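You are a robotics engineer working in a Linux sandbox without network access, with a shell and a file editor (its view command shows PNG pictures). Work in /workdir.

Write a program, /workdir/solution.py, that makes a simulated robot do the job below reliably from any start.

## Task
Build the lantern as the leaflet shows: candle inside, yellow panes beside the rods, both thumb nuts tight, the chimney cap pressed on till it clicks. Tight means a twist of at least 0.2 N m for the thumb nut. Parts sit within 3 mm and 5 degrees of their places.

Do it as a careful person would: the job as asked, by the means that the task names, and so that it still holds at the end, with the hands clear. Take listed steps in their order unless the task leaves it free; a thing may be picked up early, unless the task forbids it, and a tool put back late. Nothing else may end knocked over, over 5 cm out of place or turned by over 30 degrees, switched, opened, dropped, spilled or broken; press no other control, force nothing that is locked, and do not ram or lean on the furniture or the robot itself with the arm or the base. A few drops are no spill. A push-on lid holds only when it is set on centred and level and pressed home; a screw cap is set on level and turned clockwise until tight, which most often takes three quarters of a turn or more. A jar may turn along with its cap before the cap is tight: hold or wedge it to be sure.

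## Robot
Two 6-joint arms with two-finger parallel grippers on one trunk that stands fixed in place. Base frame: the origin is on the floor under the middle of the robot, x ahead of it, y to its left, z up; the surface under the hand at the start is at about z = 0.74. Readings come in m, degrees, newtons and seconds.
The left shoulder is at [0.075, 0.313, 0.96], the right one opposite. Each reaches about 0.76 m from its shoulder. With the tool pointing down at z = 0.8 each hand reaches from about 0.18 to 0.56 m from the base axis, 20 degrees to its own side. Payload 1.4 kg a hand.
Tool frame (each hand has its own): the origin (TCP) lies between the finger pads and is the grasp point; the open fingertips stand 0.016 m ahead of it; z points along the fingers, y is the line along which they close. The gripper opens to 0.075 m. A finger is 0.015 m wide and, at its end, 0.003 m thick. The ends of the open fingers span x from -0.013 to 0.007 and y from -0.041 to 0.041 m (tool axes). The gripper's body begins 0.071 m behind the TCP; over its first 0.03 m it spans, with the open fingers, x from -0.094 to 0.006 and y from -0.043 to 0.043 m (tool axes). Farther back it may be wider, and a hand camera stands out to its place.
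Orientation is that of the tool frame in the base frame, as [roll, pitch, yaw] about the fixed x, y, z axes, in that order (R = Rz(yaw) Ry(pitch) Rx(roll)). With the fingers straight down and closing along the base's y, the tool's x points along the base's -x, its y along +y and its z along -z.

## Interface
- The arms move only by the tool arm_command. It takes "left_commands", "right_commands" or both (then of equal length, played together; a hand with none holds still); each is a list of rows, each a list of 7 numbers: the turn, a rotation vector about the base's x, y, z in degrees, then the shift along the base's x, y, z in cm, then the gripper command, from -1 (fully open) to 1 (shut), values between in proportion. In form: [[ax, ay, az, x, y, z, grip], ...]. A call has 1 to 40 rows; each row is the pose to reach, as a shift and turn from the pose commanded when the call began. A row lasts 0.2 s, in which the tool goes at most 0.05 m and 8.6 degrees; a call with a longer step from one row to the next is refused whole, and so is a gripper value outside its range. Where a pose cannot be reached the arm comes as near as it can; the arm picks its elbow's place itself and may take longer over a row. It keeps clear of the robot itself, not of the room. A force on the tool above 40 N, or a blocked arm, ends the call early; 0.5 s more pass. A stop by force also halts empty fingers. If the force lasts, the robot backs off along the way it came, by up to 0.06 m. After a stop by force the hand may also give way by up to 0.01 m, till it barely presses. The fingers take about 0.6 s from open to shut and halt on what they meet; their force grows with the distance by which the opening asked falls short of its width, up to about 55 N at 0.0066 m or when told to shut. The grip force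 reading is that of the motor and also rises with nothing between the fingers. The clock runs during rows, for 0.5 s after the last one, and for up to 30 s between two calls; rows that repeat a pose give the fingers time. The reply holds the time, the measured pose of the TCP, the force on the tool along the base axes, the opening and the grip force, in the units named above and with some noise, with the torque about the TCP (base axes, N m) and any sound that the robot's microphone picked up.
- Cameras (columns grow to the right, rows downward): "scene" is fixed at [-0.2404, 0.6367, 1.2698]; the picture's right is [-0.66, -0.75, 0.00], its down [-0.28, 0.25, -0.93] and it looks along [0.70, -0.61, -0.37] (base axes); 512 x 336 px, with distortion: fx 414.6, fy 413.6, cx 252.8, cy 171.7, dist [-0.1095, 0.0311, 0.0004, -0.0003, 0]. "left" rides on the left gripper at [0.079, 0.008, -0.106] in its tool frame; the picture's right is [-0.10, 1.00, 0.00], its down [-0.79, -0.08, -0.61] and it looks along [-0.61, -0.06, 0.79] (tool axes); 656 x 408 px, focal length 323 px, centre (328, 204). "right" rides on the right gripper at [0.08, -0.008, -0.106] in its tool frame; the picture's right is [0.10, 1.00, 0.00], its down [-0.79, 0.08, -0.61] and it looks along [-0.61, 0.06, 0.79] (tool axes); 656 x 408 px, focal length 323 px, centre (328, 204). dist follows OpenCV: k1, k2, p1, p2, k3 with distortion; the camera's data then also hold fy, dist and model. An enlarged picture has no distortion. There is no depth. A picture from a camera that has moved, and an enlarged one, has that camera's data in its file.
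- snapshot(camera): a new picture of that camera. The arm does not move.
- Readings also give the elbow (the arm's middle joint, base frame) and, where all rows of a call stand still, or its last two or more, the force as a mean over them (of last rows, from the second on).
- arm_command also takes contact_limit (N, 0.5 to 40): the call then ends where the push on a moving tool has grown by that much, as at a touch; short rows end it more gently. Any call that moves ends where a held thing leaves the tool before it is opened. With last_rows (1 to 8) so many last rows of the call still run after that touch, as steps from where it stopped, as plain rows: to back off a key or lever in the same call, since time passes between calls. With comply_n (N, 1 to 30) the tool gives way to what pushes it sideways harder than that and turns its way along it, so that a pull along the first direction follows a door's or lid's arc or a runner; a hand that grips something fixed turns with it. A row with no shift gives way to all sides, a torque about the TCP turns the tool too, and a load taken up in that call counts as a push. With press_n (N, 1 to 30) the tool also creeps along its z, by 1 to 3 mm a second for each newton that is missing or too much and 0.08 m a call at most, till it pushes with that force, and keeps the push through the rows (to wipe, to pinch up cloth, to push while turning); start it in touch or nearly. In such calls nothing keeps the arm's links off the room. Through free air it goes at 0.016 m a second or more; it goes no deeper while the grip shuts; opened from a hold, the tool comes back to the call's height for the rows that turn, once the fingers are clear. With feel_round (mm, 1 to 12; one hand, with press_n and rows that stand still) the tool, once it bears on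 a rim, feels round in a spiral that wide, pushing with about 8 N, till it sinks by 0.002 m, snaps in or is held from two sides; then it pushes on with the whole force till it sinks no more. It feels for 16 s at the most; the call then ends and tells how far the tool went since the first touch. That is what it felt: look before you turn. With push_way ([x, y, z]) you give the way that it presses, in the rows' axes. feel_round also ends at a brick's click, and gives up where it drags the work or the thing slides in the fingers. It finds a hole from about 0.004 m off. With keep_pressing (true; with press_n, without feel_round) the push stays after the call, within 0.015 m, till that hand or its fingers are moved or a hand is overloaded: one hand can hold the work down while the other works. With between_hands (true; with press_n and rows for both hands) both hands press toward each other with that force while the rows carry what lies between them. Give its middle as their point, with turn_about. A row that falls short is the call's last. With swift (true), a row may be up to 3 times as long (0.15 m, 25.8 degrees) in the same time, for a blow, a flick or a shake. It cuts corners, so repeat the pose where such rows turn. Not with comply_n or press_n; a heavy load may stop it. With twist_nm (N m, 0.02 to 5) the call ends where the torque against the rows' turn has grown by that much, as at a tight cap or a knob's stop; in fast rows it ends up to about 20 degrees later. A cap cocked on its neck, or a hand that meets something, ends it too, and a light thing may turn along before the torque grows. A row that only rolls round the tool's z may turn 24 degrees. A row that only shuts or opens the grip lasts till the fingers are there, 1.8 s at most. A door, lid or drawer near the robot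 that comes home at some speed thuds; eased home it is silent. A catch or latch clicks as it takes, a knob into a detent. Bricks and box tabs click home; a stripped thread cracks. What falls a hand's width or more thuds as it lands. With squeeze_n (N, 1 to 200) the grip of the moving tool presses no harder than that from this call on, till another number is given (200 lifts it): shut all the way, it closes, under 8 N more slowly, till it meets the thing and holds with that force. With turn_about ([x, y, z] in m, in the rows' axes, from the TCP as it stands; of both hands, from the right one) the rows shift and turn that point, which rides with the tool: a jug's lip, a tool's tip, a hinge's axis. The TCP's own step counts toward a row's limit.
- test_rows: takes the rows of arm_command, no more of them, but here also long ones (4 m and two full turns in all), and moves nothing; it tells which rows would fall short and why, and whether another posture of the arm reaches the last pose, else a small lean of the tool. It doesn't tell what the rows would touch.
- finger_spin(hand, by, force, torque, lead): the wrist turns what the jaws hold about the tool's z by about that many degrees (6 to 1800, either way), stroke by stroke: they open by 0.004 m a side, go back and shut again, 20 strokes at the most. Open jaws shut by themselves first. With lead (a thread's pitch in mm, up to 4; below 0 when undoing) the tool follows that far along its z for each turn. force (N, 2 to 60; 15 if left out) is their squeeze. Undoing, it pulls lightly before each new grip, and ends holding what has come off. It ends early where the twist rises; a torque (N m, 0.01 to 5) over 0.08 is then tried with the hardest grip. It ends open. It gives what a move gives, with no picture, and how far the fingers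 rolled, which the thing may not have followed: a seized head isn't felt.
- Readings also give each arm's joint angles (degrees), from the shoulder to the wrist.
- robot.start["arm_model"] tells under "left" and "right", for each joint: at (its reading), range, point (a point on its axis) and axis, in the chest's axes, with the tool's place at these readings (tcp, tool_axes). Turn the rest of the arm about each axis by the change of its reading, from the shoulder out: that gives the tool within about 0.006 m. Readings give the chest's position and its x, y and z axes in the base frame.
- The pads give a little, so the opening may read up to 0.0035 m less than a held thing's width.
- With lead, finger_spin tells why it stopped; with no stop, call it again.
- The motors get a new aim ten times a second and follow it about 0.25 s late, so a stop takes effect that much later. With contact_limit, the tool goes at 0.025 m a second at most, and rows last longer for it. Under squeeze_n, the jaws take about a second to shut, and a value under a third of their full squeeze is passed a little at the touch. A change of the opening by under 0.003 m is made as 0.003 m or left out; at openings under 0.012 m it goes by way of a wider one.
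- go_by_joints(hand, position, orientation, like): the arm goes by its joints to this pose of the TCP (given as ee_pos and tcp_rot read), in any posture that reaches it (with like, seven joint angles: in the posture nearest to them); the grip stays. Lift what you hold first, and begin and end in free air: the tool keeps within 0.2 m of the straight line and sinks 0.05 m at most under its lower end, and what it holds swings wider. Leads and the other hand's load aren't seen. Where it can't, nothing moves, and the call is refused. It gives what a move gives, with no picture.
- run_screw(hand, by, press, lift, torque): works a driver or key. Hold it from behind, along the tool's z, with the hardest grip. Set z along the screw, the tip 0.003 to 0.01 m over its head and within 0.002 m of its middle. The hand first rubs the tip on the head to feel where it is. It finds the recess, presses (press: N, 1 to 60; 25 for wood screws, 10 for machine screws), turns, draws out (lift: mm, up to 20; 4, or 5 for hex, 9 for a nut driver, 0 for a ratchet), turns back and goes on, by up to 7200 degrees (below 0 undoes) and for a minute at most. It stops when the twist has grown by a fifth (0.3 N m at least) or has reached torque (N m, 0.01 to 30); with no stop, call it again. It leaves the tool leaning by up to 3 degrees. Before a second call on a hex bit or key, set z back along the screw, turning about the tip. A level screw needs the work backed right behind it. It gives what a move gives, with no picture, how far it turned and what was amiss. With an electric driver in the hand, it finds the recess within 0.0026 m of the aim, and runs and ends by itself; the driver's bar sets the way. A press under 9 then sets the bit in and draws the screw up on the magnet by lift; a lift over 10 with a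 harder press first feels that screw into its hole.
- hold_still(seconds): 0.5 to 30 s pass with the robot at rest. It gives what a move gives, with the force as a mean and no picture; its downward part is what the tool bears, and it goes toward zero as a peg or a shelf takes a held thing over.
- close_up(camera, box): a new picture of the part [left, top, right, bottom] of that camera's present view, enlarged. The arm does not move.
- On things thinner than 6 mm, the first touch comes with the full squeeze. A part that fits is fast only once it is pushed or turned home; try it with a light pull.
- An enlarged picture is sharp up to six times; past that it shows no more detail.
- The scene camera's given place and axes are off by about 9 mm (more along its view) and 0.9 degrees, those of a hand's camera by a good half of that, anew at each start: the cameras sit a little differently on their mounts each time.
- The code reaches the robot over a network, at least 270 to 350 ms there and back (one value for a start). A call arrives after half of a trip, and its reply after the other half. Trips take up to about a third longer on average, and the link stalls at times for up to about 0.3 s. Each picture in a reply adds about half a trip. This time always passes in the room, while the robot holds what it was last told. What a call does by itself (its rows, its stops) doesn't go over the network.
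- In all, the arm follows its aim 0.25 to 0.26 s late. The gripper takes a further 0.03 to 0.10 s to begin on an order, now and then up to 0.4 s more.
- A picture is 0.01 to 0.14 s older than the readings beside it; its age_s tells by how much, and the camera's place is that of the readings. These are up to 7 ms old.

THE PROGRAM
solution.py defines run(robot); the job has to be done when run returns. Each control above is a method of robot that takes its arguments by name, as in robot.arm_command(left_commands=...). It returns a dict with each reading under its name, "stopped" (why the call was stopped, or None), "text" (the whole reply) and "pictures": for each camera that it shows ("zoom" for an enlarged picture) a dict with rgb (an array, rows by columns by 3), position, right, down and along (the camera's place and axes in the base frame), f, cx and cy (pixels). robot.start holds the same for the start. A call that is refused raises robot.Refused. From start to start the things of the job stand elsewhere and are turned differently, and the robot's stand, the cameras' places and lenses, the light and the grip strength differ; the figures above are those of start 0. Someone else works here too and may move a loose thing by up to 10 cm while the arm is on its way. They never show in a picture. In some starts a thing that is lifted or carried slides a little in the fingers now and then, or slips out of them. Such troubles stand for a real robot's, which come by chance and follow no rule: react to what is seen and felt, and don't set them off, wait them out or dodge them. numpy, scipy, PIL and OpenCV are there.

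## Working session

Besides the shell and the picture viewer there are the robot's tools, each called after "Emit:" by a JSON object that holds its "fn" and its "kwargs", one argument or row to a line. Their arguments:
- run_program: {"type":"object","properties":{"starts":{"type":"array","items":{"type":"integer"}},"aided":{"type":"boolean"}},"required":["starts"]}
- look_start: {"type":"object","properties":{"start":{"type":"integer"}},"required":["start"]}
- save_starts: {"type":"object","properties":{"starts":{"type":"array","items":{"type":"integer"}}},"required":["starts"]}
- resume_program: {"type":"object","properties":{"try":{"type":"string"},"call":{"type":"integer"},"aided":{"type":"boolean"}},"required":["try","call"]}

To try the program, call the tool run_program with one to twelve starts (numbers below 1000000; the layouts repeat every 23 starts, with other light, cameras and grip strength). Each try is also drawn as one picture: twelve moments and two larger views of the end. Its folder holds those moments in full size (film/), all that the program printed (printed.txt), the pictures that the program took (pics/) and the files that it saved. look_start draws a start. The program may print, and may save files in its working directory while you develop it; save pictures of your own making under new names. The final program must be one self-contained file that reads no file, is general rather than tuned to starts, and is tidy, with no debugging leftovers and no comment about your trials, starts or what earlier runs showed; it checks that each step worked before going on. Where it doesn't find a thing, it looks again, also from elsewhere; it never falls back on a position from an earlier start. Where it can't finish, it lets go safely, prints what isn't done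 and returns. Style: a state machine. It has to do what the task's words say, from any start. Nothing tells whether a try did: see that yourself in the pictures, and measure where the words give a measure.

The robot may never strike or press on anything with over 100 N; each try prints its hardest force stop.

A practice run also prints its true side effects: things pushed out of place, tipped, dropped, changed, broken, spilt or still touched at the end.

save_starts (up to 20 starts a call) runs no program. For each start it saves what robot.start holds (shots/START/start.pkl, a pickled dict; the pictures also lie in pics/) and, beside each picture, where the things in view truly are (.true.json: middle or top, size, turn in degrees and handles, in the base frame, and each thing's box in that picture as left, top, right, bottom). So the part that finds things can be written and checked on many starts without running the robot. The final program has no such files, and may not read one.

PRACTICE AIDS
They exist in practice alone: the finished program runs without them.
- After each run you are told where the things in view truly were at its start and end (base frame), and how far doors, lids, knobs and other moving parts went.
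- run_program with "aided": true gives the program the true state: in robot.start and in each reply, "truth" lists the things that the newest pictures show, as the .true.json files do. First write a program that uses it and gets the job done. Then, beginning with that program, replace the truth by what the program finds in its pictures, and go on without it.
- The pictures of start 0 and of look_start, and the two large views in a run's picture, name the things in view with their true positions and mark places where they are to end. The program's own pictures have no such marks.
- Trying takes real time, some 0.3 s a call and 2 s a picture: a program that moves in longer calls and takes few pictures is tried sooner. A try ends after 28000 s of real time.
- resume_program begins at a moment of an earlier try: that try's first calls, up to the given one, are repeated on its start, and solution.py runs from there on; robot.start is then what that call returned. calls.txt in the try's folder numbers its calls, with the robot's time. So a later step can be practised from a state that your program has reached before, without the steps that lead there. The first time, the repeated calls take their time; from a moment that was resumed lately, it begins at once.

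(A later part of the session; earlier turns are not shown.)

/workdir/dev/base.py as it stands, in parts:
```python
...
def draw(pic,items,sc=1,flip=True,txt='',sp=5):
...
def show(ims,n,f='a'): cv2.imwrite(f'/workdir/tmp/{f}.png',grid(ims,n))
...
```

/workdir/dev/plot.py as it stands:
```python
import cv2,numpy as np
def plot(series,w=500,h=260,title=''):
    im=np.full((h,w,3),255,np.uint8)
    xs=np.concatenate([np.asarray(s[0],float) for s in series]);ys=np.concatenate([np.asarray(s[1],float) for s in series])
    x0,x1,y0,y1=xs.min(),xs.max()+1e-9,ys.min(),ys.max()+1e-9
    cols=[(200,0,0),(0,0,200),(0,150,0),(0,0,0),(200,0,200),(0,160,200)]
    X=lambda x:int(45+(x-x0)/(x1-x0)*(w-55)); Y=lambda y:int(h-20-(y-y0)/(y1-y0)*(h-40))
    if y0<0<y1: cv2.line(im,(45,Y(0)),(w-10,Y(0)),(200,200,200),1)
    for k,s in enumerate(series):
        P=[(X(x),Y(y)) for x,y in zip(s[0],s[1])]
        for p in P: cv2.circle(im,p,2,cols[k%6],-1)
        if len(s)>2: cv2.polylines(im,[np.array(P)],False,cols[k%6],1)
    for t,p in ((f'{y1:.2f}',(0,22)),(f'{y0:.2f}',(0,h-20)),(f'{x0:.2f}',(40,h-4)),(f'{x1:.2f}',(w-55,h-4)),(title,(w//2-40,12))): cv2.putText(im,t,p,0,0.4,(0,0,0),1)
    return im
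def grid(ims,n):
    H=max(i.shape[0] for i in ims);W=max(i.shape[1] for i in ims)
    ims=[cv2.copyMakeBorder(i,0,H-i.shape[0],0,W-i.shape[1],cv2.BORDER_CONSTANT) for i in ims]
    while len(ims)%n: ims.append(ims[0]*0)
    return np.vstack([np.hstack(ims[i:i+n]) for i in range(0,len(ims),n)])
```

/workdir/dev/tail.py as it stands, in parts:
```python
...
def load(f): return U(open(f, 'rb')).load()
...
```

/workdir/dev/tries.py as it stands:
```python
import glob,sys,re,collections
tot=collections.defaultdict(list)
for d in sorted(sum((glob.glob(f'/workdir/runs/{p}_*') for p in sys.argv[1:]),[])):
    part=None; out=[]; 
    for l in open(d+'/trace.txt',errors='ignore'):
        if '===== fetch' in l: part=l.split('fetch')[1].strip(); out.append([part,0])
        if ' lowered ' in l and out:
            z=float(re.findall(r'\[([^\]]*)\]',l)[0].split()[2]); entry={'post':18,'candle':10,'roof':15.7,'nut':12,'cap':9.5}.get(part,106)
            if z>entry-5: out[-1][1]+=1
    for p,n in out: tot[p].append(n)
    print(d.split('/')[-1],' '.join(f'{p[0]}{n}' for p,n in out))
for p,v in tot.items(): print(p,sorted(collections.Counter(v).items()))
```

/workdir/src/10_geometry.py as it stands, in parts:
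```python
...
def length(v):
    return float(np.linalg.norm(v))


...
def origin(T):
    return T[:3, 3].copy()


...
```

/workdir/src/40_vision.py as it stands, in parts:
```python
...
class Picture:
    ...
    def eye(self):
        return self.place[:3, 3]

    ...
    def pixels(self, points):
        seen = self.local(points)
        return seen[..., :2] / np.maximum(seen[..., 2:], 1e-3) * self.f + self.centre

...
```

Emit:
{"fn": "run_program", "kwargs": {
  "starts": [301,302,303,304,305,306,307,308]
}}

```text
start 301: the program ran to its end; ended at 1702 s after 751 calls; force stops 0; side effects: none; picture: runs/054_start301/film.png
truly, at the start (base frame, m): lantern base middle [0.494, 0.018, 0.813], turned -111.0 degrees; grooved post middle [0.512, 0.189, 0.812], turned -81.0 degrees; grooved post middle [0.466, 0.182, 0.812], turned -81.0 degrees; red glass pane middle [0.584, 0.308, 0.802], turned -81.0 degrees; red glass pane middle [0.539, 0.301, 0.802], turned -81.0 degrees; yellow glass pane middle [0.497, 0.294, 0.802], turned -81.0 degrees; yellow glass pane middle [0.451, 0.287, 0.802], turned -81.0 degrees; pillar candle middle [0.415, -0.225, 0.77], turned 141.0 degrees; lantern roof middle [0.646, -0.326, 0.781], turned 176.0 degrees; chimney cap middle [0.494, -0.414, 0.752], turned 11.0 degrees; striped cloth middle [0.477, -0.565, 0.761], its own corners [[0.583, -0.551, 0.753], [0.55, -0.643, 0.741], [0.472, -0.616, 0.788], [0.414, -0.469, 0.741]], 25% lying open; teal t-shirt middle [0.503, 0.539, 0.772], its own corners (two of the hem, then the upper outer ends) [[0.424, 0.535, 0.741], [0.496, 0.543, 0.741], [0.552, 0.441, 0.741], [0.448, 0.616, 0.741]], the middle of its top edge [0.587, 0.517, 0.745], 20%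 lying open; pane stand middle [0.524, 0.258, 0.757], turned -81.0 degrees; square parts board middle [0.56, -0.26, 0.745], turned -90.0 degrees
truly, at the end (base frame, m): lantern base middle [0.278, -0.016, 0.813], turned -101.0 degrees; grooved post middle [0.239, 0.042, 0.808], turned -101.0 degrees; grooved post middle [0.219, -0.056, 0.808], turned 169.0 degrees; grooved post middle [0.337, 0.023, 0.808], turned -101.0 degrees; grooved post middle [0.318, -0.075, 0.808], turned -101.0 degrees; red glass pane middle [0.229, -0.007, 0.816], turned -101.0 degrees; red glass pane middle [0.327, -0.026, 0.816], turned -101.0 degrees; yellow glass pane middle [0.288, 0.033, 0.816], turned -11.0 degrees; yellow glass pane middle [0.268, -0.066, 0.816], turned -11.0 degrees; pillar candle middle [0.278, -0.016, 0.794], turned 145.0 degrees; lantern roof middle [0.279, -0.017, 0.901], turned -101.0 degrees; thumb nut middle [0.263, -0.095, 0.882], turned 66.0 degrees; thumb nut middle [0.294, 0.062, 0.882], turned -137.0 degrees; chimney cap middle [0.279, -0.017, 0.936], turned 152.0 degrees; pane stand middle [0.527, 0.257, 0.757], turned -80.0 degrees; square parts board middle [0.56, -0.26, 0.745], turned -90.0 degrees

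start 302: the program ran to its end; ended at 1471 s after 679 calls; force stops 0; side effects: none; picture: runs/054_start302/film.png
truly, at the start (base frame, m): lantern base middle [0.466, 0.041, 0.813], turned -108.0 degrees; grooved post middle [0.62, 0.25, 0.812], turned -91.0 degrees; grooved post middle [0.574, 0.25, 0.812], turned -91.0 degrees; grooved post middle [0.528, 0.251, 0.812], turned -91.0 degrees; grooved post middle [0.482, 0.251, 0.812], turned -91.0 degrees; red glass pane middle [0.619, 0.356, 0.802], turned -91.0 degrees; red glass pane middle [0.573, 0.356, 0.802], turned -91.0 degrees; yellow glass pane middle [0.53, 0.356, 0.802], turned -91.0 degrees; yellow glass pane middle [0.484, 0.357, 0.802], turned -91.0 degrees; pillar candle middle [0.524, -0.171, 0.78], turned 169.0 degrees; lantern roof middle [0.644, -0.244, 0.781], turned 98.0 degrees; thumb nut middle [0.419, -0.193, 0.747], turned 139.0 degrees; thumb nut middle [0.476, -0.232, 0.757], turned 92.0 degrees; chimney cap middle [0.489, -0.341, 0.752], turned -132.0 degrees; striped cloth middle [0.477, -0.515, 0.761], its own corners [[0.583, -0.501, 0.753], [0.55, -0.593, 0.741], [0.472, -0.566, 0.788], [0.414, -0.419, 0.741]], 25% lying open; teal t-shirt middle [0.503, 0.589, 0.772], its own corners (two of the hem, then the upper outer ends) [[0.424, 0.585, 0.741], [0.496, 0.593, 0.741], [0.552, 0.491, 0.741], [0.448, 0.666, 0.741]], the middle of its top edge [0.587, 0.566, 0.745], 20% lying open
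truly, at the end (base frame, m): lantern base middle [0.277, -0.012, 0.813], turned -104.0 degrees; grooved post middle [0.24, 0.049, 0.808], turned -104.0 degrees; grooved post middle [0.216, -0.048, 0.808], turned 166.0 degrees; grooved post middle [0.337, 0.025, 0.808], turned -104.0 degrees; grooved post middle [0.313, -0.072, 0.808], turned -104.0 degrees; red glass pane middle [0.228, 0.001, 0.816], turned 76.0 degrees; red glass pane middle [0.325, -0.024, 0.816], turned 76.0 degrees; yellow glass pane middle [0.289, 0.037, 0.816], turned 166.0 degrees; yellow glass pane middle [0.264, -0.06, 0.816], turned 166.0 degrees; pillar candle middle [0.276, -0.011, 0.794], turned -131.0 degrees; lantern roof middle [0.277, -0.012, 0.901], turned 76.0 degrees; thumb nut middle [0.296, 0.066, 0.882], turned 54.0 degrees; thumb nut middle [0.257, -0.089, 0.882], turned 94.0 degrees; chimney cap middle [0.277, -0.012, 0.936], turned -27.0 degrees; pane stand middle [0.551, 0.315, 0.757], turned -91.0 degrees; striped cloth middle [0.477, -0.515, 0.761], its own corners [[0.583, -0.501, 0.753], [0.55, -0.593, 0.741], [0.472, -0.566, 0.788], [0.414, -0.419, 0.741]], 25% lying open

start 303: the program ran to its end; ended at 1642 s after 781 calls; force stops 0; side effects: none; picture: runs/054_start303/film.png
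truly, at the start (base frame, m): lantern base middle [0.464, 0.115, 0.813], turned -102.0 degrees; grooved post middle [0.598, 0.283, 0.812], turned -93.0 degrees; grooved post middle [0.553, 0.286, 0.812], turned -93.0 degrees; grooved post middle [0.507, 0.288, 0.812], turned -93.0 degrees; grooved post middle [0.461, 0.29, 0.812], turned -93.0 degrees; red glass pane middle [0.602, 0.389, 0.802], turned -93.0 degrees; red glass pane middle [0.556, 0.392, 0.802], turned -93.0 degrees; yellow glass pane middle [0.513, 0.394, 0.802], turned -93.0 degrees; yellow glass pane middle [0.467, 0.396, 0.802], turned -93.0 degrees; pillar candle middle [0.401, -0.082, 0.77], turned 16.0 degrees; lantern roof middle [0.626, -0.247, 0.781], turned -57.0 degrees; thumb nut middle [0.459, -0.099, 0.757], turned -152.0 degrees; thumb nut middle [0.485, -0.187, 0.757], turned 90.0 degrees; chimney cap middle [0.471, -0.319, 0.752], turned 44.0 degrees; striped cloth middle [0.477, -0.465, 0.761], its own corners [[0.583, -0.451, 0.753], [0.55, -0.543, 0.741], [0.472, -0.516, 0.788], [0.414, -0.369, 0.741]], 25% lying open; teal t-shirt middle [0.503, 0.639, 0.772], its own corners (two of the hem, then the upper outer ends) [[0.424, 0.635, 0.741], [0.496, 0.643, 0.741], [0.552, 0.541, 0.741], [0.448, 0.716, 0.741]], the middle of its top edge [0.587, 0.617, 0.745], 20% lying open
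truly, at the end (base frame, m): lantern base middle [0.285, -0.011, 0.813], turned -104.0 degrees; grooved post middle [0.248, 0.049, 0.808], turned -104.0 degrees; grooved post middle [0.225, -0.048, 0.808], turned 166.0 degrees; grooved post middle [0.345, 0.025, 0.808], turned -104.0 degrees; grooved post middle [0.322, -0.072, 0.808], turned -103.0 degrees; red glass pane middle [0.236, 0.001, 0.816], turned 76.0 degrees; red glass pane middle [0.334, -0.023, 0.816], turned 76.0 degrees; yellow glass pane middle [0.297, 0.037, 0.816], turned 166.0 degrees; yellow glass pane middle [0.273, -0.06, 0.816], turned 166.0 degrees; pillar candle middle [0.284, -0.012, 0.794], turned 48.0 degrees; lantern roof middle [0.286, -0.011, 0.901], turned -104.0 degrees; thumb nut middle [0.304, 0.066, 0.882], turned 44.0 degrees; thumb nut middle [0.266, -0.089, 0.882], turned 137.0 degrees; chimney cap middle [0.286, -0.011, 0.936], turned 120.0 degrees; striped cloth middle [0.477, -0.465, 0.761], its own corners [[0.583, -0.451, 0.753], [0.55, -0.543, 0.741], [0.472, -0.516, 0.788], [0.414, -0.369, 0.741]], 25% lying open; pane stand middle [0.534, 0.352, 0.757], turned -93.0 degrees

start 304: the program ran to its end; ended at 1630 s after 685 calls; force stops 0; side effects: none; picture: runs/054_start304/film.png
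truly, at the start (base frame, m): lantern base middle [0.505, 0.171, 0.813], turned -76.0 degrees; grooved post middle [0.561, 0.337, 0.812], turned -108.0 degrees; grooved post middle [0.517, 0.352, 0.812], turned -108.0 degrees; grooved post middle [0.473, 0.366, 0.812], turned -108.0 degrees; grooved post middle [0.43, 0.381, 0.812], turned -108.0 degrees; red glass pane middle [0.593, 0.439, 0.802], turned -108.0 degrees; red glass pane middle [0.549, 0.453, 0.802], turned -108.0 degrees; yellow glass pane middle [0.508, 0.467, 0.802], turned -108.0 degrees; yellow glass pane middle [0.465, 0.481, 0.802], turned -108.0 degrees; pillar candle middle [0.397, 0.013, 0.77], turned 74.0 degrees; lantern roof middle [0.595, -0.11, 0.781], turned -90.0 degrees; thumb nut middle [0.383, -0.076, 0.747], turned -153.0 degrees; thumb nut middle [0.485, -0.137, 0.757], turned 90.0 degrees; chimney cap middle [0.466, -0.255, 0.752], turned 95.0 degrees; square parts board middle [0.56, -0.11, 0.745], turned -90.0 degrees; teal t-shirt middle [0.503, 0.689, 0.772], its own corners (two of the hem, then the upper outer ends) [[0.424, 0.685, 0.741], [0.496, 0.693, 0.741], [0.552, 0.591, 0.741], [0.448, 0.766, 0.741]], the middle of its top edge [0.587, 0.666, 0.745], 20% lying open
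truly, at the end (base frame, m): lantern base middle [0.289, -0.017, 0.813], turned -82.0 degrees; grooved post middle [0.233, 0.025, 0.808], turned -172.0 degrees; grooved post middle [0.332, 0.039, 0.808], turned -173.0 degrees; grooved post middle [0.246, -0.073, 0.808], turned -172.0 degrees; grooved post middle [0.346, -0.06, 0.808], turned -172.0 degrees; red glass pane middle [0.24, -0.024, 0.816], turned 98.0 degrees; red glass pane middle [0.338, -0.01, 0.816], turned 98.0 degrees; yellow glass pane middle [0.282, 0.033, 0.816], turned -172.0 degrees; yellow glass pane middle [0.297, -0.067, 0.816], turned -172.0 degrees; pillar candle middle [0.289, -0.017, 0.794], turned 7.0 degrees; lantern roof middle [0.29, -0.016, 0.901], turned -82.0 degrees; thumb nut middle [0.278, 0.062, 0.882], turned 136.0 degrees; thumb nut middle [0.3, -0.096, 0.882], turned 86.0 degrees; chimney cap middle [0.29, -0.016, 0.936], turned 165.0 degrees; striped cloth middle [0.477, -0.415, 0.761], its own corners [[0.583, -0.401, 0.753], [0.55, -0.493, 0.741], [0.472, -0.466, 0.788], [0.414, -0.319, 0.741]], 25% lying open; pane stand middle [0.519, 0.421, 0.757], turned -109.0 degrees

start 305: the program ran to its end; ended at 2406 s after 1041 calls; force stops 0; side effects: none; picture: runs/054_start305/film.png
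truly, at the start (base frame, m): lantern base middle [0.489, -0.001, 0.813], turned -61.0 degrees; grooved post middle [0.608, 0.204, 0.812], turned -88.0 degrees; grooved post middle [0.562, 0.202, 0.812], turned -88.0 degrees; grooved post middle [0.516, 0.201, 0.812], turned -88.0 degrees; grooved post middle [0.47, 0.199, 0.812], turned -88.0 degrees; red glass pane middle [0.602, 0.31, 0.802], turned -88.0 degrees; red glass pane middle [0.556, 0.308, 0.802], turned -88.0 degrees; yellow glass pane middle [0.514, 0.307, 0.802], turned -88.0 degrees; yellow glass pane middle [0.468, 0.305, 0.802], turned -88.0 degrees; pillar candle middle [0.394, -0.208, 0.77], turned 93.0 degrees; lantern roof middle [0.653, -0.309, 0.781], turned 152.0 degrees; thumb nut middle [0.388, -0.264, 0.747], turned 54.0 degrees; thumb nut middle [0.485, -0.287, 0.757], turned 90.0 degrees; chimney cap middle [0.464, -0.413, 0.752], turned -77.0 degrees; teal t-shirt middle [0.503, 0.539, 0.772], its own corners (two of the hem, then the upper outer ends) [[0.424, 0.535, 0.741], [0.496, 0.543, 0.741], [0.552, 0.441, 0.741], [0.448, 0.616, 0.741]], the middle of its top edge [0.587, 0.516, 0.745], 20% lying open; square parts board middle [0.56, -0.26, 0.745], turned -90.0 degrees
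truly, at the end (base frame, m): lantern base middle [0.28, -0.015, 0.813], turned -82.0 degrees; grooved post middle [0.223, 0.028, 0.808], turned -172.0 degrees; grooved post middle [0.322, 0.042, 0.808], turned -172.0 degrees; grooved post middle [0.238, -0.072, 0.808], turned -172.0 degrees; grooved post middle [0.337, -0.057, 0.808], turned -172.0 degrees; red glass pane middle [0.23, -0.022, 0.816], turned 98.0 degrees; red glass pane middle [0.329, -0.007, 0.816], turned 98.0 degrees; yellow glass pane middle [0.273, 0.035, 0.816], turned -171.0 degrees; yellow glass pane middle [0.287, -0.064, 0.816], turned -171.0 degrees; pillar candle middle [0.279, -0.015, 0.794], turned -151.0 degrees; lantern roof middle [0.28, -0.014, 0.901], turned -81.0 degrees; thumb nut middle [0.268, 0.064, 0.882], turned 147.0 degrees; thumb nut middle [0.292, -0.094, 0.882], turned 107.0 degrees; chimney cap middle [0.28, -0.014, 0.937], turned -38.0 degrees; pane stand middle [0.537, 0.268, 0.757], turned -88.0 degrees; square parts board middle [0.56, -0.26, 0.745], turned -90.0 degrees

start 306: the program ran to its end; ended at 1468 s after 640 calls; force stops 0; side effects: none; picture: runs/054_start306/film.png
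truly, at the start (base frame, m): lantern base middle [0.485, 0.052, 0.813], turned -77.0 degrees; grooved post middle [0.617, 0.247, 0.812], turned -86.0 degrees; grooved post middle [0.571, 0.244, 0.812], turned -86.0 degrees; grooved post middle [0.525, 0.241, 0.812], turned -86.0 degrees; grooved post middle [0.479, 0.238, 0.812], turned -86.0 degrees; red glass pane middle [0.608, 0.353, 0.802], turned -86.0 degrees; red glass pane middle [0.562, 0.35, 0.802], turned -86.0 degrees; yellow glass pane middle [0.52, 0.347, 0.802], turned -86.0 degrees; yellow glass pane middle [0.474, 0.344, 0.802], turned -86.0 degrees; pillar candle middle [0.584, -0.063, 0.759], turned 2.0 degrees; lantern roof middle [0.638, -0.214, 0.781], turned 4.0 degrees; thumb nut middle [0.411, -0.189, 0.747], turned 102.0 degrees; thumb nut middle [0.48, -0.237, 0.757], turned 89.0 degrees; chimney cap middle [0.457, -0.328, 0.759], turned -173.0 degrees; square parts board middle [0.555, -0.212, 0.745], turned -91.0 degrees; teal t-shirt middle [0.503, 0.589, 0.772], its own corners (two of the hem, then the upper outer ends) [[0.424, 0.585, 0.741], [0.496, 0.593, 0.741], [0.552, 0.491, 0.741], [0.448, 0.666, 0.741]], the middle of its top edge [0.587, 0.566, 0.745], 20% lying open
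truly, at the end (base frame, m): lantern base middle [0.279, -0.014, 0.813], turned -81.0 degrees; grooved post middle [0.222, 0.027, 0.808], turned -171.0 degrees; grooved post middle [0.321, 0.043, 0.808], turned -171.0 degrees; grooved post middle [0.238, -0.072, 0.808], turned -171.0 degrees; grooved post middle [0.336, -0.056, 0.808], turned -171.0 degrees; red glass pane middle [0.23, -0.022, 0.816], turned 99.0 degrees; red glass pane middle [0.328, -0.007, 0.816], turned 99.0 degrees; yellow glass pane middle [0.271, 0.035, 0.816], turned -171.0 degrees; yellow glass pane middle [0.287, -0.064, 0.816], turned -171.0 degrees; pillar candle middle [0.278, -0.014, 0.794], turned 35.0 degrees; lantern roof middle [0.278, -0.014, 0.901], turned 99.0 degrees; thumb nut middle [0.267, 0.065, 0.882], turned -169.0 degrees; thumb nut middle [0.292, -0.093, 0.882], turned 84.0 degrees; chimney cap middle [0.278, -0.014, 0.936], turned -41.0 degrees; pane stand middle [0.549, 0.307, 0.757], turned -86.0 degrees; striped cloth middle [0.476, -0.515, 0.761], its own corners [[0.583, -0.501, 0.753], [0.55, -0.593, 0.741], [0.469, -0.565, 0.767], [0.414, -0.419, 0.741]], 26% lying open

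start 307: the program ran to its end; ended at 1387 s after 596 calls; force stops 0; side effects: none; picture: runs/054_start307/film.png
truly, at the start (base frame, m): lantern base middle [0.506, -0.074, 0.813], turned -76.0 degrees; grooved post middle [0.563, 0.137, 0.812], turned -104.0 degrees; grooved post middle [0.518, 0.149, 0.812], turned -104.0 degrees; grooved post middle [0.473, 0.16, 0.812], turned -104.0 degrees; grooved post middle [0.429, 0.171, 0.812], turned -104.0 degrees; red glass pane middle [0.587, 0.241, 0.802], turned -104.0 degrees; red glass pane middle [0.542, 0.252, 0.802], turned -104.0 degrees; yellow glass pane middle [0.501, 0.262, 0.802], turned -104.0 degrees; yellow glass pane middle [0.456, 0.273, 0.802], turned -104.0 degrees; pillar candle middle [0.485, -0.23, 0.78], turned 90.0 degrees; lantern roof middle [0.605, -0.326, 0.781], turned 95.0 degrees; thumb nut middle [0.422, -0.277, 0.747], turned -50.0 degrees; thumb nut middle [0.485, -0.337, 0.757], turned 90.0 degrees; chimney cap middle [0.523, -0.458, 0.752], turned -180.0 degrees; teal t-shirt middle [0.503, 0.489, 0.772], its own corners (two of the hem, then the upper outer ends) [[0.424, 0.485, 0.741], [0.496, 0.493, 0.741], [0.552, 0.391, 0.741], [0.448, 0.566, 0.741]], the middle of its top edge [0.587, 0.466, 0.745], 20% lying open; striped cloth middle [0.477, -0.615, 0.761], its own corners [[0.583, -0.601, 0.753], [0.55, -0.693, 0.741], [0.472, -0.666, 0.788], [0.414, -0.519, 0.741]], 25% lying open
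truly, at the end (base frame, m): lantern base middle [0.282, -0.018, 0.813], turned -84.0 degrees; grooved post middle [0.226, 0.027, 0.808], turned -174.0 degrees; grooved post middle [0.326, 0.038, 0.808], turned -174.0 degrees; grooved post middle [0.237, -0.073, 0.808], turned -174.0 degrees; grooved post middle [0.337, -0.062, 0.808], turned -174.0 degrees; red glass pane middle [0.232, -0.023, 0.816], turned 96.0 degrees; red glass pane middle [0.331, -0.013, 0.816], turned 96.0 degrees; yellow glass pane middle [0.276, 0.032, 0.816], turned -174.0 degrees; yellow glass pane middle [0.287, -0.068, 0.816], turned -174.0 degrees; pillar candle middle [0.281, -0.018, 0.794], turned 111.0 degrees; lantern roof middle [0.283, -0.018, 0.901], turned 96.0 degrees; thumb nut middle [0.273, 0.062, 0.882], turned 80.0 degrees; thumb nut middle [0.29, -0.097, 0.882], turned 106.0 degrees; chimney cap middle [0.283, -0.018, 0.936], turned -84.0 degrees; pane stand middle [0.515, 0.216, 0.757], turned -104.0 degrees; teal t-shirt middle [0.503, 0.489, 0.772], its own corners (two of the hem, then the upper outer ends) [[0.424, 0.485, 0.741], [0.496, 0.493, 0.741], [0.552, 0.391, 0.741], [0.448, 0.566, 0.741]], the middle of its top edge [0.587, 0.466, 0.745], 20% lying open

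start 308: the program ran to its end; ended at 1582 s after 681 calls; force stops 0; side effects: none; picture: runs/054_start308/film.png
truly, at the start (base frame, m): lantern base middle [0.474, -0.025, 0.813], turned -109.0 degrees; grooved post middle [0.627, 0.155, 0.812], turned -86.0 degrees; grooved post middle [0.581, 0.152, 0.812], turned -86.0 degrees; grooved post middle [0.536, 0.148, 0.812], turned -86.0 degrees; grooved post middle [0.49, 0.145, 0.812], turned -86.0 degrees; red glass pane middle [0.618, 0.261, 0.802], turned -86.0 degrees; red glass pane middle [0.572, 0.257, 0.802], turned -86.0 degrees; yellow glass pane middle [0.529, 0.254, 0.802], turned -86.0 degrees; yellow glass pane middle [0.483, 0.251, 0.802], turned -86.0 degrees; pillar candle middle [0.503, -0.219, 0.78], turned -22.0 degrees; lantern roof middle [0.655, -0.337, 0.781], turned -167.0 degrees; thumb nut middle [0.43, -0.25, 0.747], turned 96.0 degrees; thumb nut middle [0.485, -0.337, 0.757], turned 90.0 degrees; chimney cap middle [0.412, -0.391, 0.752], turned 111.0 degrees; square parts board middle [0.56, -0.31, 0.745], turned -90.0 degrees; teal t-shirt middle [0.503, 0.489, 0.772], its own corners (two of the hem, then the upper outer ends) [[0.424, 0.485, 0.741], [0.496, 0.493, 0.741], [0.552, 0.391, 0.741], [0.448, 0.566, 0.741]], the middle of its top edge [0.587, 0.466, 0.745], 20% lying open
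truly, at the end (base frame, m): lantern base middle [0.283, -0.01, 0.813], turned -101.0 degrees; grooved post middle [0.243, 0.049, 0.808], turned 169.0 degrees; grooved post middle [0.224, -0.05, 0.808], turned 169.0 degrees; grooved post middle [0.342, 0.029, 0.808], turned -102.0 degrees; grooved post middle [0.322, -0.069, 0.808], turned 169.0 degrees; red glass pane middle [0.234, 0.0, 0.816], turned -101.0 degrees; red glass pane middle [0.331, -0.02, 0.816], turned -101.0 degrees; yellow glass pane middle [0.292, 0.038, 0.816], turned -11.0 degrees; yellow glass pane middle [0.273, -0.06, 0.816], turned -11.0 degrees; pillar candle middle [0.282, -0.01, 0.794], turned 41.0 degrees; lantern roof middle [0.283, -0.009, 0.901], turned -101.0 degrees; thumb nut middle [0.267, -0.089, 0.882], turned -153.0 degrees; thumb nut middle [0.298, 0.068, 0.882], turned 7.0 degrees; chimney cap middle [0.283, -0.009, 0.936], turned -170.0 degrees; teal t-shirt middle [0.503, 0.489, 0.772], its own corners (two of the hem, then the upper outer ends) [[0.424, 0.485, 0.741], [0.496, 0.493, 0.741], [0.552, 0.391, 0.741], [0.448, 0.566, 0.741]], the middle of its top edge [0.587, 0.466, 0.745], 20% lying open; square parts board middle [0.56, -0.31, 0.745], turned -90.0 degrees
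```

```bash
cd /workdir; for s in 301 302 303 304 305 306 307 308; do echo "== $s"; grep -a -E "TROUBLE|Not done|Traceback" runs/054_start$s/trace.txt | cut -c1-200; grep -a " press " runs/054_start$s/trace.txt | tail -1 | cut -c1-200; done; python3 dev/tries.py 054
```

```text
== 301
336 t723 TROUBLE fetch the nut is not where it was
434 t954 TROUBLE insert the nut does not go home
735 t1657 press 18 [-3.1377 -1.4165 -7.8332]  snap [-0.3, 0.6, 16.2] 26.9
== 302
663 t1430 press 21 [ 1.1666 -1.9188 -6.3163]  snap [-1.4, -0.7, 19.6] 27.1
== 303
765 t1604 press 27 [ 1.5139 -1.1869 -9.5346]  snap [-0.2, -0.9, 24.6] 27.7
== 304
77 t193 TROUBLE draw_base the fingers met something on their way to the base
162 t389 TROUBLE leave the candle did not stay in its place
164 t397 TROUBLE regrip the candle is not where it was
669 t1588 press 18 [ 0.7994 -1.687  -7.675 ]  snap [0.7, 1.9, 18.4] 27.3
== 305
80 t177 TROUBLE insert stopped in row 9 (right hand): the held thing left the tool; the commanded pose is now the measured one
453 t1045 TROUBLE insert the nut does not go home
530 t1216 TROUBLE insert the nut does not go home
605 t1382 TROUBLE insert the nut does not go home
682 t1562 TROUBLE insert the nut does not go home
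759 t1749 TROUBLE insert the nut does not go home
1025 t2360 press 9 [-2.3301 -0.8198 -2.0342]  snap [-3.1, -4.8, 3.1] 24.9
== 306
624 t1428 press 15 [-0.0263 -1.357  -7.0737]  snap [-0.6, -0.8, 14.0] 27.1
== 307
580 t1343 press 15 [-0.7641  0.8337 -5.3626]  snap [0.4, 0.8, 14.7] 26.7
== 308
191 t423 TROUBLE fetch stopped in row 5 (left hand): the held thing left the tool; the commanded pose is now the measured one
349 t787 TROUBLE insert stopped in row 5 (right hand): the held thing left the tool; the commanded pose is now the measured one
665 t1540 press 24 [ 1.303  -2.1468 -9.6772]  snap [-2.1, -0.6, 21.6] 27.6
054_start301 c0 p0 p1 p0 p2 r0 r0 y0 y0 r1 n0 n7 n0 n0 c4
054_start302 c0 p0 p0 p0 p0 r0 r0 y0 y0 r0 n0 n0 c1
054_start303 c0 p0 p0 p1 p1 r0 r0 y0 y0 r0 n0 n1 c1
054_start304 c1 p0 p0 p3 p0 r0 r0 y0 y0 r0 n0 n0 c0
054_start305 c0 c0 p0 p0 p1 p0 r0 r0 y0 y0 r2 n38 n0 c0
054_start306 c1 p0 p0 p1 p0 r0 r0 y0 y0 r1 n0 n0 c0
054_start307 c0 p0 p0 p0 p0 r0 r0 y0 y0 r0 n0 n0 c0
054_start308 c0 p0 p1 p1 p0 p0 r0 r0 y0 y0 r0 n0 n0 n0 c0
candle [(0, 7), (1, 2)]
post [(0, 24), (1, 7), (2, 1), (3, 1)]
red pane [(0, 16)]
yellow pane [(0, 16)]
roof [(0, 5), (1, 2), (2, 1)]
nut [(0, 16), (1, 1), (7, 1), (38, 1)]
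cap [(0, 5), (1, 2), (4, 1)]
```

```bash
cd /workdir; awk '/===== fetch nut/{f=1} f' runs/054_start305/trace.txt | grep -a -v anchor | cut -c1-200 | head -70; grep -a "observe roof" runs/054_start305/trace.txt | cut -c1-220
```

```text
372 t848/1067/77 ===== fetch nut
374 t858 refresh nut share 0.88 n 140 [[ 392.4 -262.8  740. ] yaw -0.0 lean 0.2] [-3.26  0.03 -0.72 -0.02  0.03 -0.02]
375 t863 at grasp [ 0.07 -0.07  0.38 -0.16  0.22  0.12]
377 t866 shut 0.0249 [-0.14 -0.03  0.38 -0.16  0.12  0.02]
378 t868/1084/77 ===== insert 
382 t882 observe nut share 1.00 n 57 [[272.3  63.2 900.7] yaw 128.6 lean 0.2] [-2.37 -0.62  0.28  0.1   0.11 -0.  ]  
383 t887 poised [-0.1178 -0.8098 -0.6684]
384 t890 poised [-0.0454 -0.227   0.0023]
386 t895 circled [ 3.1317 -1.3021 12.1733]
387 t899 circled [ 6.1742 -1.4329 12.169 ]
388 t902 circled [ 6.4254 -3.7108 12.0269]
389 t903 lowered [ 4.2321 -1.9479 11.517 ] [-0.25, -1.0, -0.41, 0.77, -0.92, 0.1]
391 t903 observe nut share 0.99 n 54 [[274.9  65.3 886.4] yaw 128.6 lean 1.2] [-0.54 -0.13  0.21  0.1   0.04  0.  ]  
393 t910 poised [-0.2595 -0.259  -0.9636]
395 t915 circled [ 3.0524 -1.8684 12.7906]
396 t918 circled [ 5.476  -2.5358 12.807 ]
397 t921 circled [ 6.5195 -3.5644 12.2406]
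398 t923 lowered [ 4.5385 -1.7861 12.2364] [-0.29, -1.05, -0.51, 0.82, -0.9, 0.08]
400 t923 observe nut share 0.97 n 54 [[274.4  66.6 886.5] yaw 128.6 lean 1.4] [ 0.17  0.23 -0.14 -0.04  0.18 -0.  ]  
402 t929 poised [-0.3611  0.0004  0.2132]
404 t934 circled [ 2.749  -1.0372 12.7509]
405 t938 circled [ 5.3063 -1.3222 12.457 ]
406 t941 circled [ 6.9819 -4.0163 12.608 ]
407 t942 lowered [ 4.2318 -2.1474 12.2395] [-0.16, -0.92, -0.66, 1.03, -1.16, -0.18]
409 t942 observe nut share 0.98 n 54 [[274.1  66.6 886.4] yaw 128.5 lean 1.6] [ 0.18  0.08 -0.03 -0.06  0.29 -0.  ]  
411 t949 poised [ 0.4098 -0.2822  0.053 ]
413 t954 circled [ 3.1454 -0.4308 12.6549]
414 t958 circled [ 5.8232 -1.6306 12.4858]
415 t961 circled [1.1756 3.7173 7.8425]
416 t962 lowered [-0.4672  5.4781  7.5306] [0.11, -0.59, -0.45, -0.32, 0.53, 0.31]
418 t962 observe nut share 0.88 n 58 [[268.1  75.2 881.5] yaw 129.3 lean 1.2] [ 1.66  0.19 -0.3   0.04  0.46 -0.  ]  
420 t969 poised [0.018  0.0578 0.0343]
422 t974 circled [ 3.6189 -0.4692 12.2295]
423 t977 circled [ 5.8138 -1.1042 12.2261]
424 t981 circled [ 6.7332 -3.5509 12.4189]
425 t982 lowered [ 3.9427 -1.9208 11.8109] [-0.21, -0.9, -0.66, 1.01, -0.93, -0.06]
427 t982 observe nut share 0.99 n 54 [[275.2  65.2 886.4] yaw 128.5 lean 1.5] [-1.51 -0.27  0.24 -0.04  0.37 -0.  ]  
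429 t988 poised [0.0422 0.6189 0.2496]
431 t994 circled [ 3.1538 -0.8845 12.3956]
432 t997 circled [ 5.7867 -2.1227 12.0082]
433 t1000 circled [ 5.8141 -3.6711 12.3537]
434 t1002 lowered [ 3.1395 -1.916  11.9595] [-0.29, -1.06, -0.51, 0.98, -0.5, 0.16]
436 t1002 observe nut share 0.98 n 54 [[272.8  66.5 886.3] yaw 128.7 lean 1.0] [ 0.06  0.15  0.13  0.    0.16 -0.  ]  
438 t1008 poised [ 0.2888 -0.8179  1.3891]
439 t1011 poised [-0.3384 -0.4169 -1.3527]
441 t1016 circled [ 2.9425 -0.8074 12.3829]
442 t1020 circled [ 5.6902 -0.491  12.34  ]
443 t1023 circled [1.1303 4.0558 7.8243]
444 t1024 lowered [-0.3017  5.575   7.3236] [0.11, -0.42, -0.66, -0.21, 0.51, 0.06]
446 t1024 observe nut share 0.95 n 56 [[268.2  75.1 881.3] yaw 129.1 lean 1.2] [ 1.44  0.18 -0.09 -0.14  1.1  -0.01]  
448 t1031 poised [-0.4575  0.217  -1.938 ]
450 t1037 circled [ 3.0221  0.278  12.2349]
451 t1040 circled [ 4.0312 -0.7262 12.3716]
452 t1044 circled [ 5.4112 -1.8463 12.4992]
453 t1045 lowered [ 2.8632 -0.4457 12.3542] [-0.12, -1.31, -0.19, 0.41, -0.64, -0.06]
453 t1045 TROUBLE insert the nut does not go home
453 t1045/1405/84 ===== recover 
454 t1047/1408/84 ===== find 
454 t1047/1408/84 ===== insert 
458 t1051 observe nut share 0.97 n 59 [[271.3  67.8 902.7] yaw 128.6 lean 2.8] [-0.98  0.06 -0.07 -0.69  2.5  -0.02]  
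459 t1056 poised [-0.1286 -0.1397 -0.5312]
461 t1061 circled [ 3.2451 -0.6729 12.0165]
462 t1064 circled [ 5.2501 -2.2447 11.7558]
463 t1068 circled [2.6002 5.1376 7.8129]
464 t1069 lowered [1.09   6.9796 7.0634] [0.0, -0.42, -0.55, -0.68, 0.59, 0.36]
466 t1069 observe nut share 0.99 n 56 [[271.1  75.4 881.6] yaw 129.2 lean 1.7] [-0.06 -0.21  0.23 -0.08  0.5  -0.  ]  
468 t1075 poised [ 0.139  -0.4196  0.0378]
470 t1081 circled [ 3.7562 -0.815  12.0655]
471 t1084 circled [ 5.8511 -1.5074 12.0832]
472 t1087 circled [1.5869 5.2014 7.8916]
344 t786 observe roof share 0.91 n 931 [[282.  -17.3 893.9] yaw -81.8 lean 1.3] [ 2.6   0.4  -0.62 -0.28 -0.22 -0.25]  
350 t801 observe roof share 0.91 n 941 [[282.8 -11.4 885.6] yaw -81.3 lean 0.2] [-0.29 -0.46  0.64  0.09 -0.35  0.18]  
356 t814 observe roof share 0.92 n 940 [[283.8 -12.1 885.4] yaw -81.6 lean 0.2] [ 0.44  0.43  0.15  0.05 -0.05 -0.06]  
366 t838 observe roof share 0.91 n 939 [[283.1 -13.  876.6] yaw -81.2 lean 1.1] [ 1.49  0.48 -0.54  0.23 -1.24 -0.  ]  
372 t848 observe roof share 0.93 n 1176 [[282.  -13.  869.9] yaw -81.7 lean 0.2] [-0.34  0.14 -0.45 -0.17 -0.01 -0.44]  
869 t1995 observe roof share 0.97 n 748 [[282.4 -11.9 870.4] yaw -80.7 lean 0.5] [-0.57  0.35  0.09 -0.36 -0.34  0.59]  
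998 t2288 observe roof share 0.95 n 799 [[282.7 -12.2 870.2] yaw -80.9 lean 0.4] [-0.03  0.14 -0.08 -0.3  -0.2   0.15]  
1036 t2392 observe roof share 0.95 n 711 [[282.7 -12.3 870.2] yaw -81.0 lean 0.3] [-0.04  0.02 -0.13 -0.28 -0.15  0.02]  
```

```bash
cd /workdir; awk '/===== fetch cap/{f=1} f' runs/054_start305/trace.txt | grep -a -v anchor | cut -c1-200 | head -30; grep -a -n -i "snap" runs/054_start305/replies.txt | grep -a -v snapshot | cut -c1-300 | head
```

```text
1002 t2295/3751/148 ===== fetch cap
1004 t2303 refresh cap share 0.85 n 150 [[ 468.1 -411.8  740.1] yaw -0.0 lean 0.4] [-3.17  0.17 -0.11 -0.14 -0.08 -0.05]
1005 t2307 at grasp [-0.51 -0.46 -1.2   0.24  0.06 -0.01]
1007 t2310 shut 0.033 [-0.49 -0.46 -1.    0.04 -0.04 -0.01]
1008 t2312/3765/148 ===== insert 
1012 t2324 observe cap share 0.99 n 77 [[282.9 -13.4 950.9] yaw 38.5 lean 0.6] [-1.71 -0.19  0.02 -0.06 -0.29  0.  ]  
1013 t2329 poised [ 0.3187 -0.2123  0.2487]
1014 t2331 lowered [0.1791 0.0883 1.4419] [-0.02, -0.21, -0.16, 0.16, 0.0, 0.02]
1016 t2331 observe cap share 0.97 n 76 [[282.9 -12.3 925.9] yaw 38.7 lean 0.3] [-0.2   0.13  0.21 -0.26  0.41  0.  ]  
1016 t2331/3795/151 ===== press 
1023 t2357 press 3 [-1.018  -0.5911 -2.3088]  [-0.3, -1.1, 1.6] 26.1
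1024 t2358 press 6 [-1.6048  0.1868 -3.2165]  [0.2, 0.2, 6.3] 26.4
1025 t2360 press 9 [-2.3301 -0.8198 -2.0342]  snap [-3.1, -4.8, 3.1] 24.9
1028 t2365/3848/151 ===== find 
1028 t2365/3848/151 ===== review 
1036 t2392 observe roof share 0.95 n 711 [[282.7 -12.3 870.2] yaw -81.0 lean 0.3] [-0.04  0.02 -0.13 -0.28 -0.15  0.02]  
1036 t2392/3877/158 ===== find 
1040 t2400 seen_at cap share 0.96 n 252 [[283.  -13.  925.7] yaw -81.3 lean 0.3] [-0.29  0.85  1.73  0.12  0.29  0.  ] 0.9205
1040 t2400/3883/158 ===== choose 
1040 t2400/3883/158 ===== withdraw 
1041 t2406 END
1025:#1025 arm_command {'right_commands': 3} t: 2360.2 | left_ee_pos: [0.2893, 0.2957, 1.0371] | left_tcp_rot: [-178.9, 18.8, -179.7] | left_force: [1.0, -0.2, 1.0] | left_mean force: [0.87, -0.2, 0.93] | left_moment: [0.0, 0.0, 0.0] | left_opening: 0.0438 | left_gripper_force: 0.1 | left_joint angl
```

```bash
cd /workdir; awk '/===== fetch nut/{f=1} f' runs/054_start305/trace.txt | grep -a -E "anchor|observe nut" | cut -c1-200 | head -18;  awk '/^759 /{f=1} f' runs/054_start305/trace.txt | cut -c1-200 | head -40; cat dev/vp.py; ls runs/054_start305/dbg | sort -n | awk -F_ '$1>378 && $1<402' ; sed -n 1,60p dev/base.py
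```

```text
381 t882 anchor share 0.95 n 671 [[283.9 -12.4 740.4] yaw -81.2 lean 0.3] [-0.65  2.18  0.41  0.26 -0.1  -0.03] 
382 t882 anchor share 0.93 n 407 [[282.6 -11.4 739.6] yaw -81.1 lean 0.4] [-1.66  0.94 -0.37  0.41 -0.05  0.17] 
382 t882 observe nut share 1.00 n 57 [[272.3  63.2 900.7] yaw 128.6 lean 0.2] [-2.37 -0.62  0.28  0.1   0.11 -0.  ]  
390 t903 anchor share 0.94 n 577 [[282.1 -12.7 740. ] yaw -81.2 lean 0.0] [-0.3   0.35 -0.01  0.   -0.02 -0.04] 
391 t903 anchor share 0.90 n 407 [[280.3 -11.5 739. ] yaw -81.0 lean 0.1] [-1.76 -1.26 -1.04  0.07 -0.01  0.23] 
391 t903 observe nut share 0.99 n 54 [[274.9  65.3 886.4] yaw 128.6 lean 1.2] [-0.54 -0.13  0.21  0.1   0.04  0.  ]  
399 t923 anchor share 0.95 n 575 [[281.7 -12.9 740.1] yaw -81.2 lean 0.0] [-0.05 -0.02  0.09  0.01 -0.03 -0.04] 
400 t923 anchor share 0.91 n 401 [[280.8 -11.8 739.7] yaw -81.0 lean 0.1] [-1.23 -0.69 -0.34  0.07 -0.06  0.18] 
400 t923 observe nut share 0.97 n 54 [[274.4  66.6 886.5] yaw 128.6 lean 1.4] [ 0.17  0.23 -0.14 -0.04  0.18 -0.  ]  
408 t942 anchor share 0.95 n 576 [[281.6 -12.9 740. ] yaw -81.2 lean 0.0] [ 0.1  -0.07  0.03  0.01 -0.02 -0.03] 
409 t942 anchor share 0.92 n 401 [[280.9 -12.  739.8] yaw -81.0 lean 0.1] [-0.98 -0.57 -0.25  0.05 -0.05  0.15] 
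409 t942 observe nut share 0.98 n 54 [[274.1  66.6 886.4] yaw 128.5 lean 1.6] [ 0.18  0.08 -0.03 -0.06  0.29 -0.  ]  
417 t962 anchor share 0.95 n 547 [[281.5 -13.  740. ] yaw -81.2 lean 0.0] [ 0.21 -0.14  0.   -0.    0.01 -0.06] 
418 t962 anchor share 0.93 n 307 [[282.2 -13.5 740.1] yaw -81.3 lean 0.2] [ 0.76  0.52  0.11  0.18 -0.06 -0.09] 
418 t962 observe nut share 0.88 n 58 [[268.1  75.2 881.5] yaw 129.3 lean 1.2] [ 1.66  0.19 -0.3   0.04  0.46 -0.  ]  
426 t982 anchor share 0.95 n 578 [[281.6 -13.1 740. ] yaw -81.2 lean 0.0] [ 0.24 -0.02 -0.03 -0.01 -0.03 -0.02] 
427 t982 anchor share 0.91 n 410 [[280.9 -12.1 739.8] yaw -81.0 lean 0.0] [-0.86 -0.58 -0.18  0.03  0.    0.17] 
427 t982 observe nut share 0.99 n 54 [[275.2  65.2 886.4] yaw 128.5 lean 1.5] [-1.51 -0.27  0.24 -0.04  0.37 -0.  ]  
759 t1749 lowered [ 1.4969  0.9013 12.3964] [-0.25, -1.01, -0.77, 0.9, 0.26, 0.3]
759 t1749 TROUBLE insert the nut does not go home
759 t1749/2886/128 ===== recover 
760 t1750/2890/128 ===== find 
760 t1750/2890/128 ===== insert 
762 t1753 anchor share 0.93 n 510 [[281.6 -12.5 739.7] yaw -81.3 lean 0.0] [-0.09  0.23 -0.3   0.01  0.02 -0.06] 
763 t1753 anchor share 0.89 n 364 [[280.9 -12.4 740.5] yaw -81.2 lean 0.1] [-0.3  -0.43  0.53  0.04  0.06  0.02] 
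763 t1753 observe nut share 1.00 n 52 [[269.3  67.9 898.5] yaw 128.8 lean 0.3] [ 0.39  0.08 -0.47  0.02  0.05  0.  ]  
764 t1757 poised [ 1.2429 -1.2695  0.1083]
765 t1760 poised [-1.3826  0.5075 -1.3447]
766 t1764 poised [-0.1358  0.9339 -1.0651]
768 t1769 circled [ 2.7454 -0.4751 11.9169]
769 t1772 circled [ 3.1903 -2.1989 11.8614]
770 t1776 circled [ 2.849  -3.5654  7.5597]
771 t1777 lowered [ 0.4592 -2.2352  5.8454] [-0.32, -0.21, -0.54, 1.08, 0.25, 0.07]
772 t1777 anchor share 0.93 n 444 [[281.8 -12.3 739.8] yaw -81.3 lean 0.1] [-0.29  0.48 -0.23 -0.03  0.08 -0.02] 
773 t1777 anchor share 0.86 n 348 [[281.5 -11.9 740.3] yaw -81.2 lean 0.1] [-0.73  0.18  0.31  0.05  0.01  0.07] 
773 t1777 observe nut share 0.99 n 52 [[269.9  66.1 880.3] yaw 128.5 lean 0.1] [-0.17  0.34  0.15 -0.18  0.3   0.  ]  
773 t1777/2947/133 ===== tighten 
779 t1795 stroke 0.14 0.0234
784 t1807 stroke 0.16 0.0246
789 t1819 stroke 0.12 0.0249
794 t1831 stroke 0.13 0.0231
799 t1842 stroke 0.13 0.0246
804 t1855 stroke 0.12 0.0252
809 t1867 stroke 0.13 0.0234
814 t1880 stroke 0.13 0.0234
819 t1892 stroke 0.1 0.0246
824 t1905 stroke -0.02 0.0249
829 t1917 stroke 0.1 0.0231
834 t1930 stroke 0.12 0.0243
839 t1940 step 7 0.08 0.0249 [[268.7  66.5 894. ] yaw -54.8 lean 179.6] [0.02, 0.23, -0.04, 0.14, 0.18, 0.45] []
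840 t1942 step 28 0.08 0.0249 [[269.7  66.7 894.1] yaw -75.6 lean 179.8] [-0.07, -0.05, 0.36, -0.36, 0.22, 0.74] []
841 t1943 step 49 0.12 0.0249 [[270.   68.  894.7] yaw -96.4 lean 179.6] [0.05, -0.13, 0.33, -0.65, 0.07, 0.83] []
842 t1944 step 70 0.14 0.0249 [[271.   67.1 894.3] yaw -117.7 lean 179.7] [-0.05, 0.03, 0.18, -0.49, -0.13, 0.66] []
843 t1946 step 91 0.11 0.0249 [[272.   67.3 894.2] yaw -138.6 lean 179.7] [-0.1, 0.35, -0.36, -0.24, -0.25, 0.81] []
844 t1947 step 112 0.08 0.0249 [[272.4  66.4 894.2] yaw -159.8 lean 179.5] [-0.12, 0.34, -0.35, -0.12, -0.49, 0.65] []
845 t1949 step 133 0.09 0.0249 [[272.6  65.6 893.9] yaw 179.6 lean 179.4] [-0.16, 0.58, -0.68, 0.23, -0.59, 1.09] []
846 t1950 step 154 0.2 0.0249 [[272.5  64.8 893.9] yaw 159.5 lean 179.0] [-0.05, 0.38, -0.41, -0.02, -1.03, 1.79] []
851 t1960 step 7 0.37 0.0228 [[268.3  66.9 894.7] yaw -52.5 lean 179.7] [0.34, -0.23, 0.61, -0.15, -0.18, 2.43] []
"""vp.py ncols scale RUN/NNN ... : whole pictures of saved fits (plain), upright"""
from base import *
ims=[]
for a in sys.argv[3:]:
    r,n=a.split('/')
    f=glob.glob(f'/workdir/runs/{r}/dbg/{n}*.pkl')[0]
    d=load(f); ps=d[1] if isinstance(d[0],str) else d[0]
    for p in ps: ims.append(draw(p,[],float(sys.argv[2]),txt=a[4:]))
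show(ims,int(sys.argv[1]))
381_anchor.pkl
382_anchor.pkl
382_observe_nut.pkl
390_anchor.pkl
391_anchor.pkl
391_observe_nut.pkl
399_anchor.pkl
400_anchor.pkl
400_observe_nut.pkl
import glob,pickle,json,sys,os,time
for _f in sorted(glob.glob('/workdir/src/*.py')): exec(compile(open(_f).read(),_f,'exec'))
sys.path.insert(0,'/workdir/dev')
from plot import plot,grid
np.set_printoptions(precision=4,suppress=True,linewidth=200)
def campose(p): return pose(p['position'],Rotation.from_matrix(np.c_[p['right'],p['down'],p['along']]).as_matrix())
def loadpic(run,k):
    f=glob.glob(f'/workdir/runs/{run}/pics/{k:03d}_*.png')[0]
    d=json.load(open(f[:-4]+'.json')); d['rgb']=cv2.imread(f)[:,:,::-1].copy(); return d
def pic(run,k,slack=.002):
    d=loadpic(run,k); return Picture(d,campose(d),slack)
def draw(pic,items,sc=1,flip=True,txt='',sp=5):
    im=cv2.resize(pic.rgb[:,:,::-1],None,fx=sc,fy=sc,interpolation=cv2.INTER_CUBIC if sc>=1 else cv2.INTER_AREA)
    cols=[(0,0,255),(255,0,255),(255,128,0),(255,255,255),(0,255,255)]
    for i,it in enumerate(items):
        shape,T=it[:2]; P,W=facing_edges(pic,shape,T,sp/min(sc,1))
        U=pic.pixels(apply(T,P))
        for u in U[pic.shows(U)]: 
            v=(u+0.5)*sc-0.5
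            cv2.circle(im,(int(round(v[0]*16)),int(round(v[1]*16))),10,cols[i%5],-1,cv2.LINE_AA,4)
    if flip: im=im[::-1,::-1].copy()
    cv2.putText(im,txt,(3,14),0,0.5,(0,255,255),1)
    return im
def show(ims,n,f='a'): cv2.imwrite(f'/workdir/tmp/{f}.png',grid(ims,n))
def bundle(make,params,views,fixed=(),reaches=(10,6,4,3,2),prior=None,psd=1.0):
    """views: list of [[(picture,key,offset)],T,blockers]; make(key,**params) (mm); fits parameters and poses"""
    names=[k for k in params if k not in fixed]; p0=dict(params)
    for reach in reaches:
        cache={}
        def shp(key,k=None,e=0):
            if (key,k,e) not in cache: cache[key,k,e]=make(key,**({**params,k:params[k]+e} if k else params))
            return cache[key,k,e]
        data=[]
        for vi,(pics,T,others) in enumerate(views):
            for pic,key in pics:
                sh=shp(key); eye=apply(inverse(T),pic.eye); sp=6*length(sh.middle-eye)/pic.f
                P,W=sh.samples(eye,sp); px,n=edge_pixels(pic,T,P,W)
                keep=pic.shows(px)&~sh.hides(eye,2*P-eye if sh.smooth else P,-0.12e-3)&(np.abs((W*unit(P-eye)).sum(1))<.985)
                for o in others:
                    bk=inverse(o.pose); keep&=~o.shape.hides(apply(bk,pic.eye),apply(bk@T,P),o.margin)
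                if not keep.any(): continue
                px,n=px[keep],n[keep]; off,_=pic.edges_near(px,n,reach)
                off=np.take_along_axis(off,np.abs(off).argmin(1)[:,None],1)[:,0]
                m=EdgeMatch.__new__(EdgeMatch); m.picture,m.points,m.normals=pic,P[keep],n
                Jp=m.rates(T); Js=[]
                for k in names:
                    for e in (1e-4,-1e-4):
                        P2,_=shp(key,k,e).samples(eye,sp)
                        if len(P2)==len(P): break
                    Js.append(((pic.pixels(apply(T,P2[keep]))-px)*n).sum(1)/e if len(P2)==len(P) else 0*off)
                ok=np.abs(off)<1e3; data.append((vi,np.c_[Jp,np.array(Js).T][ok],off[ok]))
        nv=6*len(views); x=np.zeros(nv+len(names))
        for it in range(8):
            H=np.diag(np.r_[np.tile(1/np.square(prior[1]) if prior else [1e4]*3+[0.1]*3,len(views)),[1/psd**2]*len(names)]); b=np.zeros(len(x))
            if prior: b[:nv]=np.diag(H)[:nv]*np.concatenate([step_between(v[1],t) for v,t in zip(views,prior[0])])
            R=[]
            for vi,J,r in data:
                ix=np.r_[6*vi:6*vi+6,nv:len(x)]; e=r-J@x[ix]; R.append(e)
                w=1/(1+(e/max(0.6,reach*0.25))**2)**2; H[np.ix_(ix,ix)]+=J.T@(J*w[:,None]); b[ix]+=J.T@(w*r)
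            x=np.linalg.solve(H,b)
```

```bash
cd /workdir/dev; cat > t1.py <<'E'
from base import *
ims=[]
for n in sys.argv[2:]:
    d=load(glob.glob(f'/workdir/runs/{sys.argv[1]}/dbg/{n}_observe*.pkl')[0])
    print([type(x) for x in d])
    ps,shape,T=d[1],d[2],d[3]
    T=getattr(T,'pose',T)
    for p in ps:
        sc=3
        im=draw(p,[(shape,T)],sc,flip=False)
        c=(p.pixels(origin(T)[None])[0]*sc).astype(int)
        im=cv2.copyMakeBorder(im,400,400,400,400,0)[c[1]+400-250:c[1]+400+250,c[0]+400-250:c[0]+400+250]
        ims.append(im[::-1,::-1].copy()); print(p.tag[:2],p.eye.round(3),p.f,length(p.eye-origin(T)))
show(ims,2)
E
python3 t1.py 054_start305 382 400 2>&1 | tail
```

```text
[<class 'str'>, <class 'list'>, <class 'base.Shape'>, <class 'base.Fit'>, <class 'tuple'>, <class 'NoneType'>]
('left', 381) [0.164 0.346 1.032] 807.5 0.3300363457843919
('right', 382) [0.338 0.022 1.024] 503.5 0.14601142412872573
[<class 'str'>, <class 'list'>, <class 'base.Shape'>, <class 'base.Fit'>, <class 'tuple'>, <class 'NoneType'>]
('left', 399) [0.163 0.346 1.031] 807.5 0.3340081873675153
('right', 400) [0.337 0.024 1.011] 508.4 0.146036312964567
```

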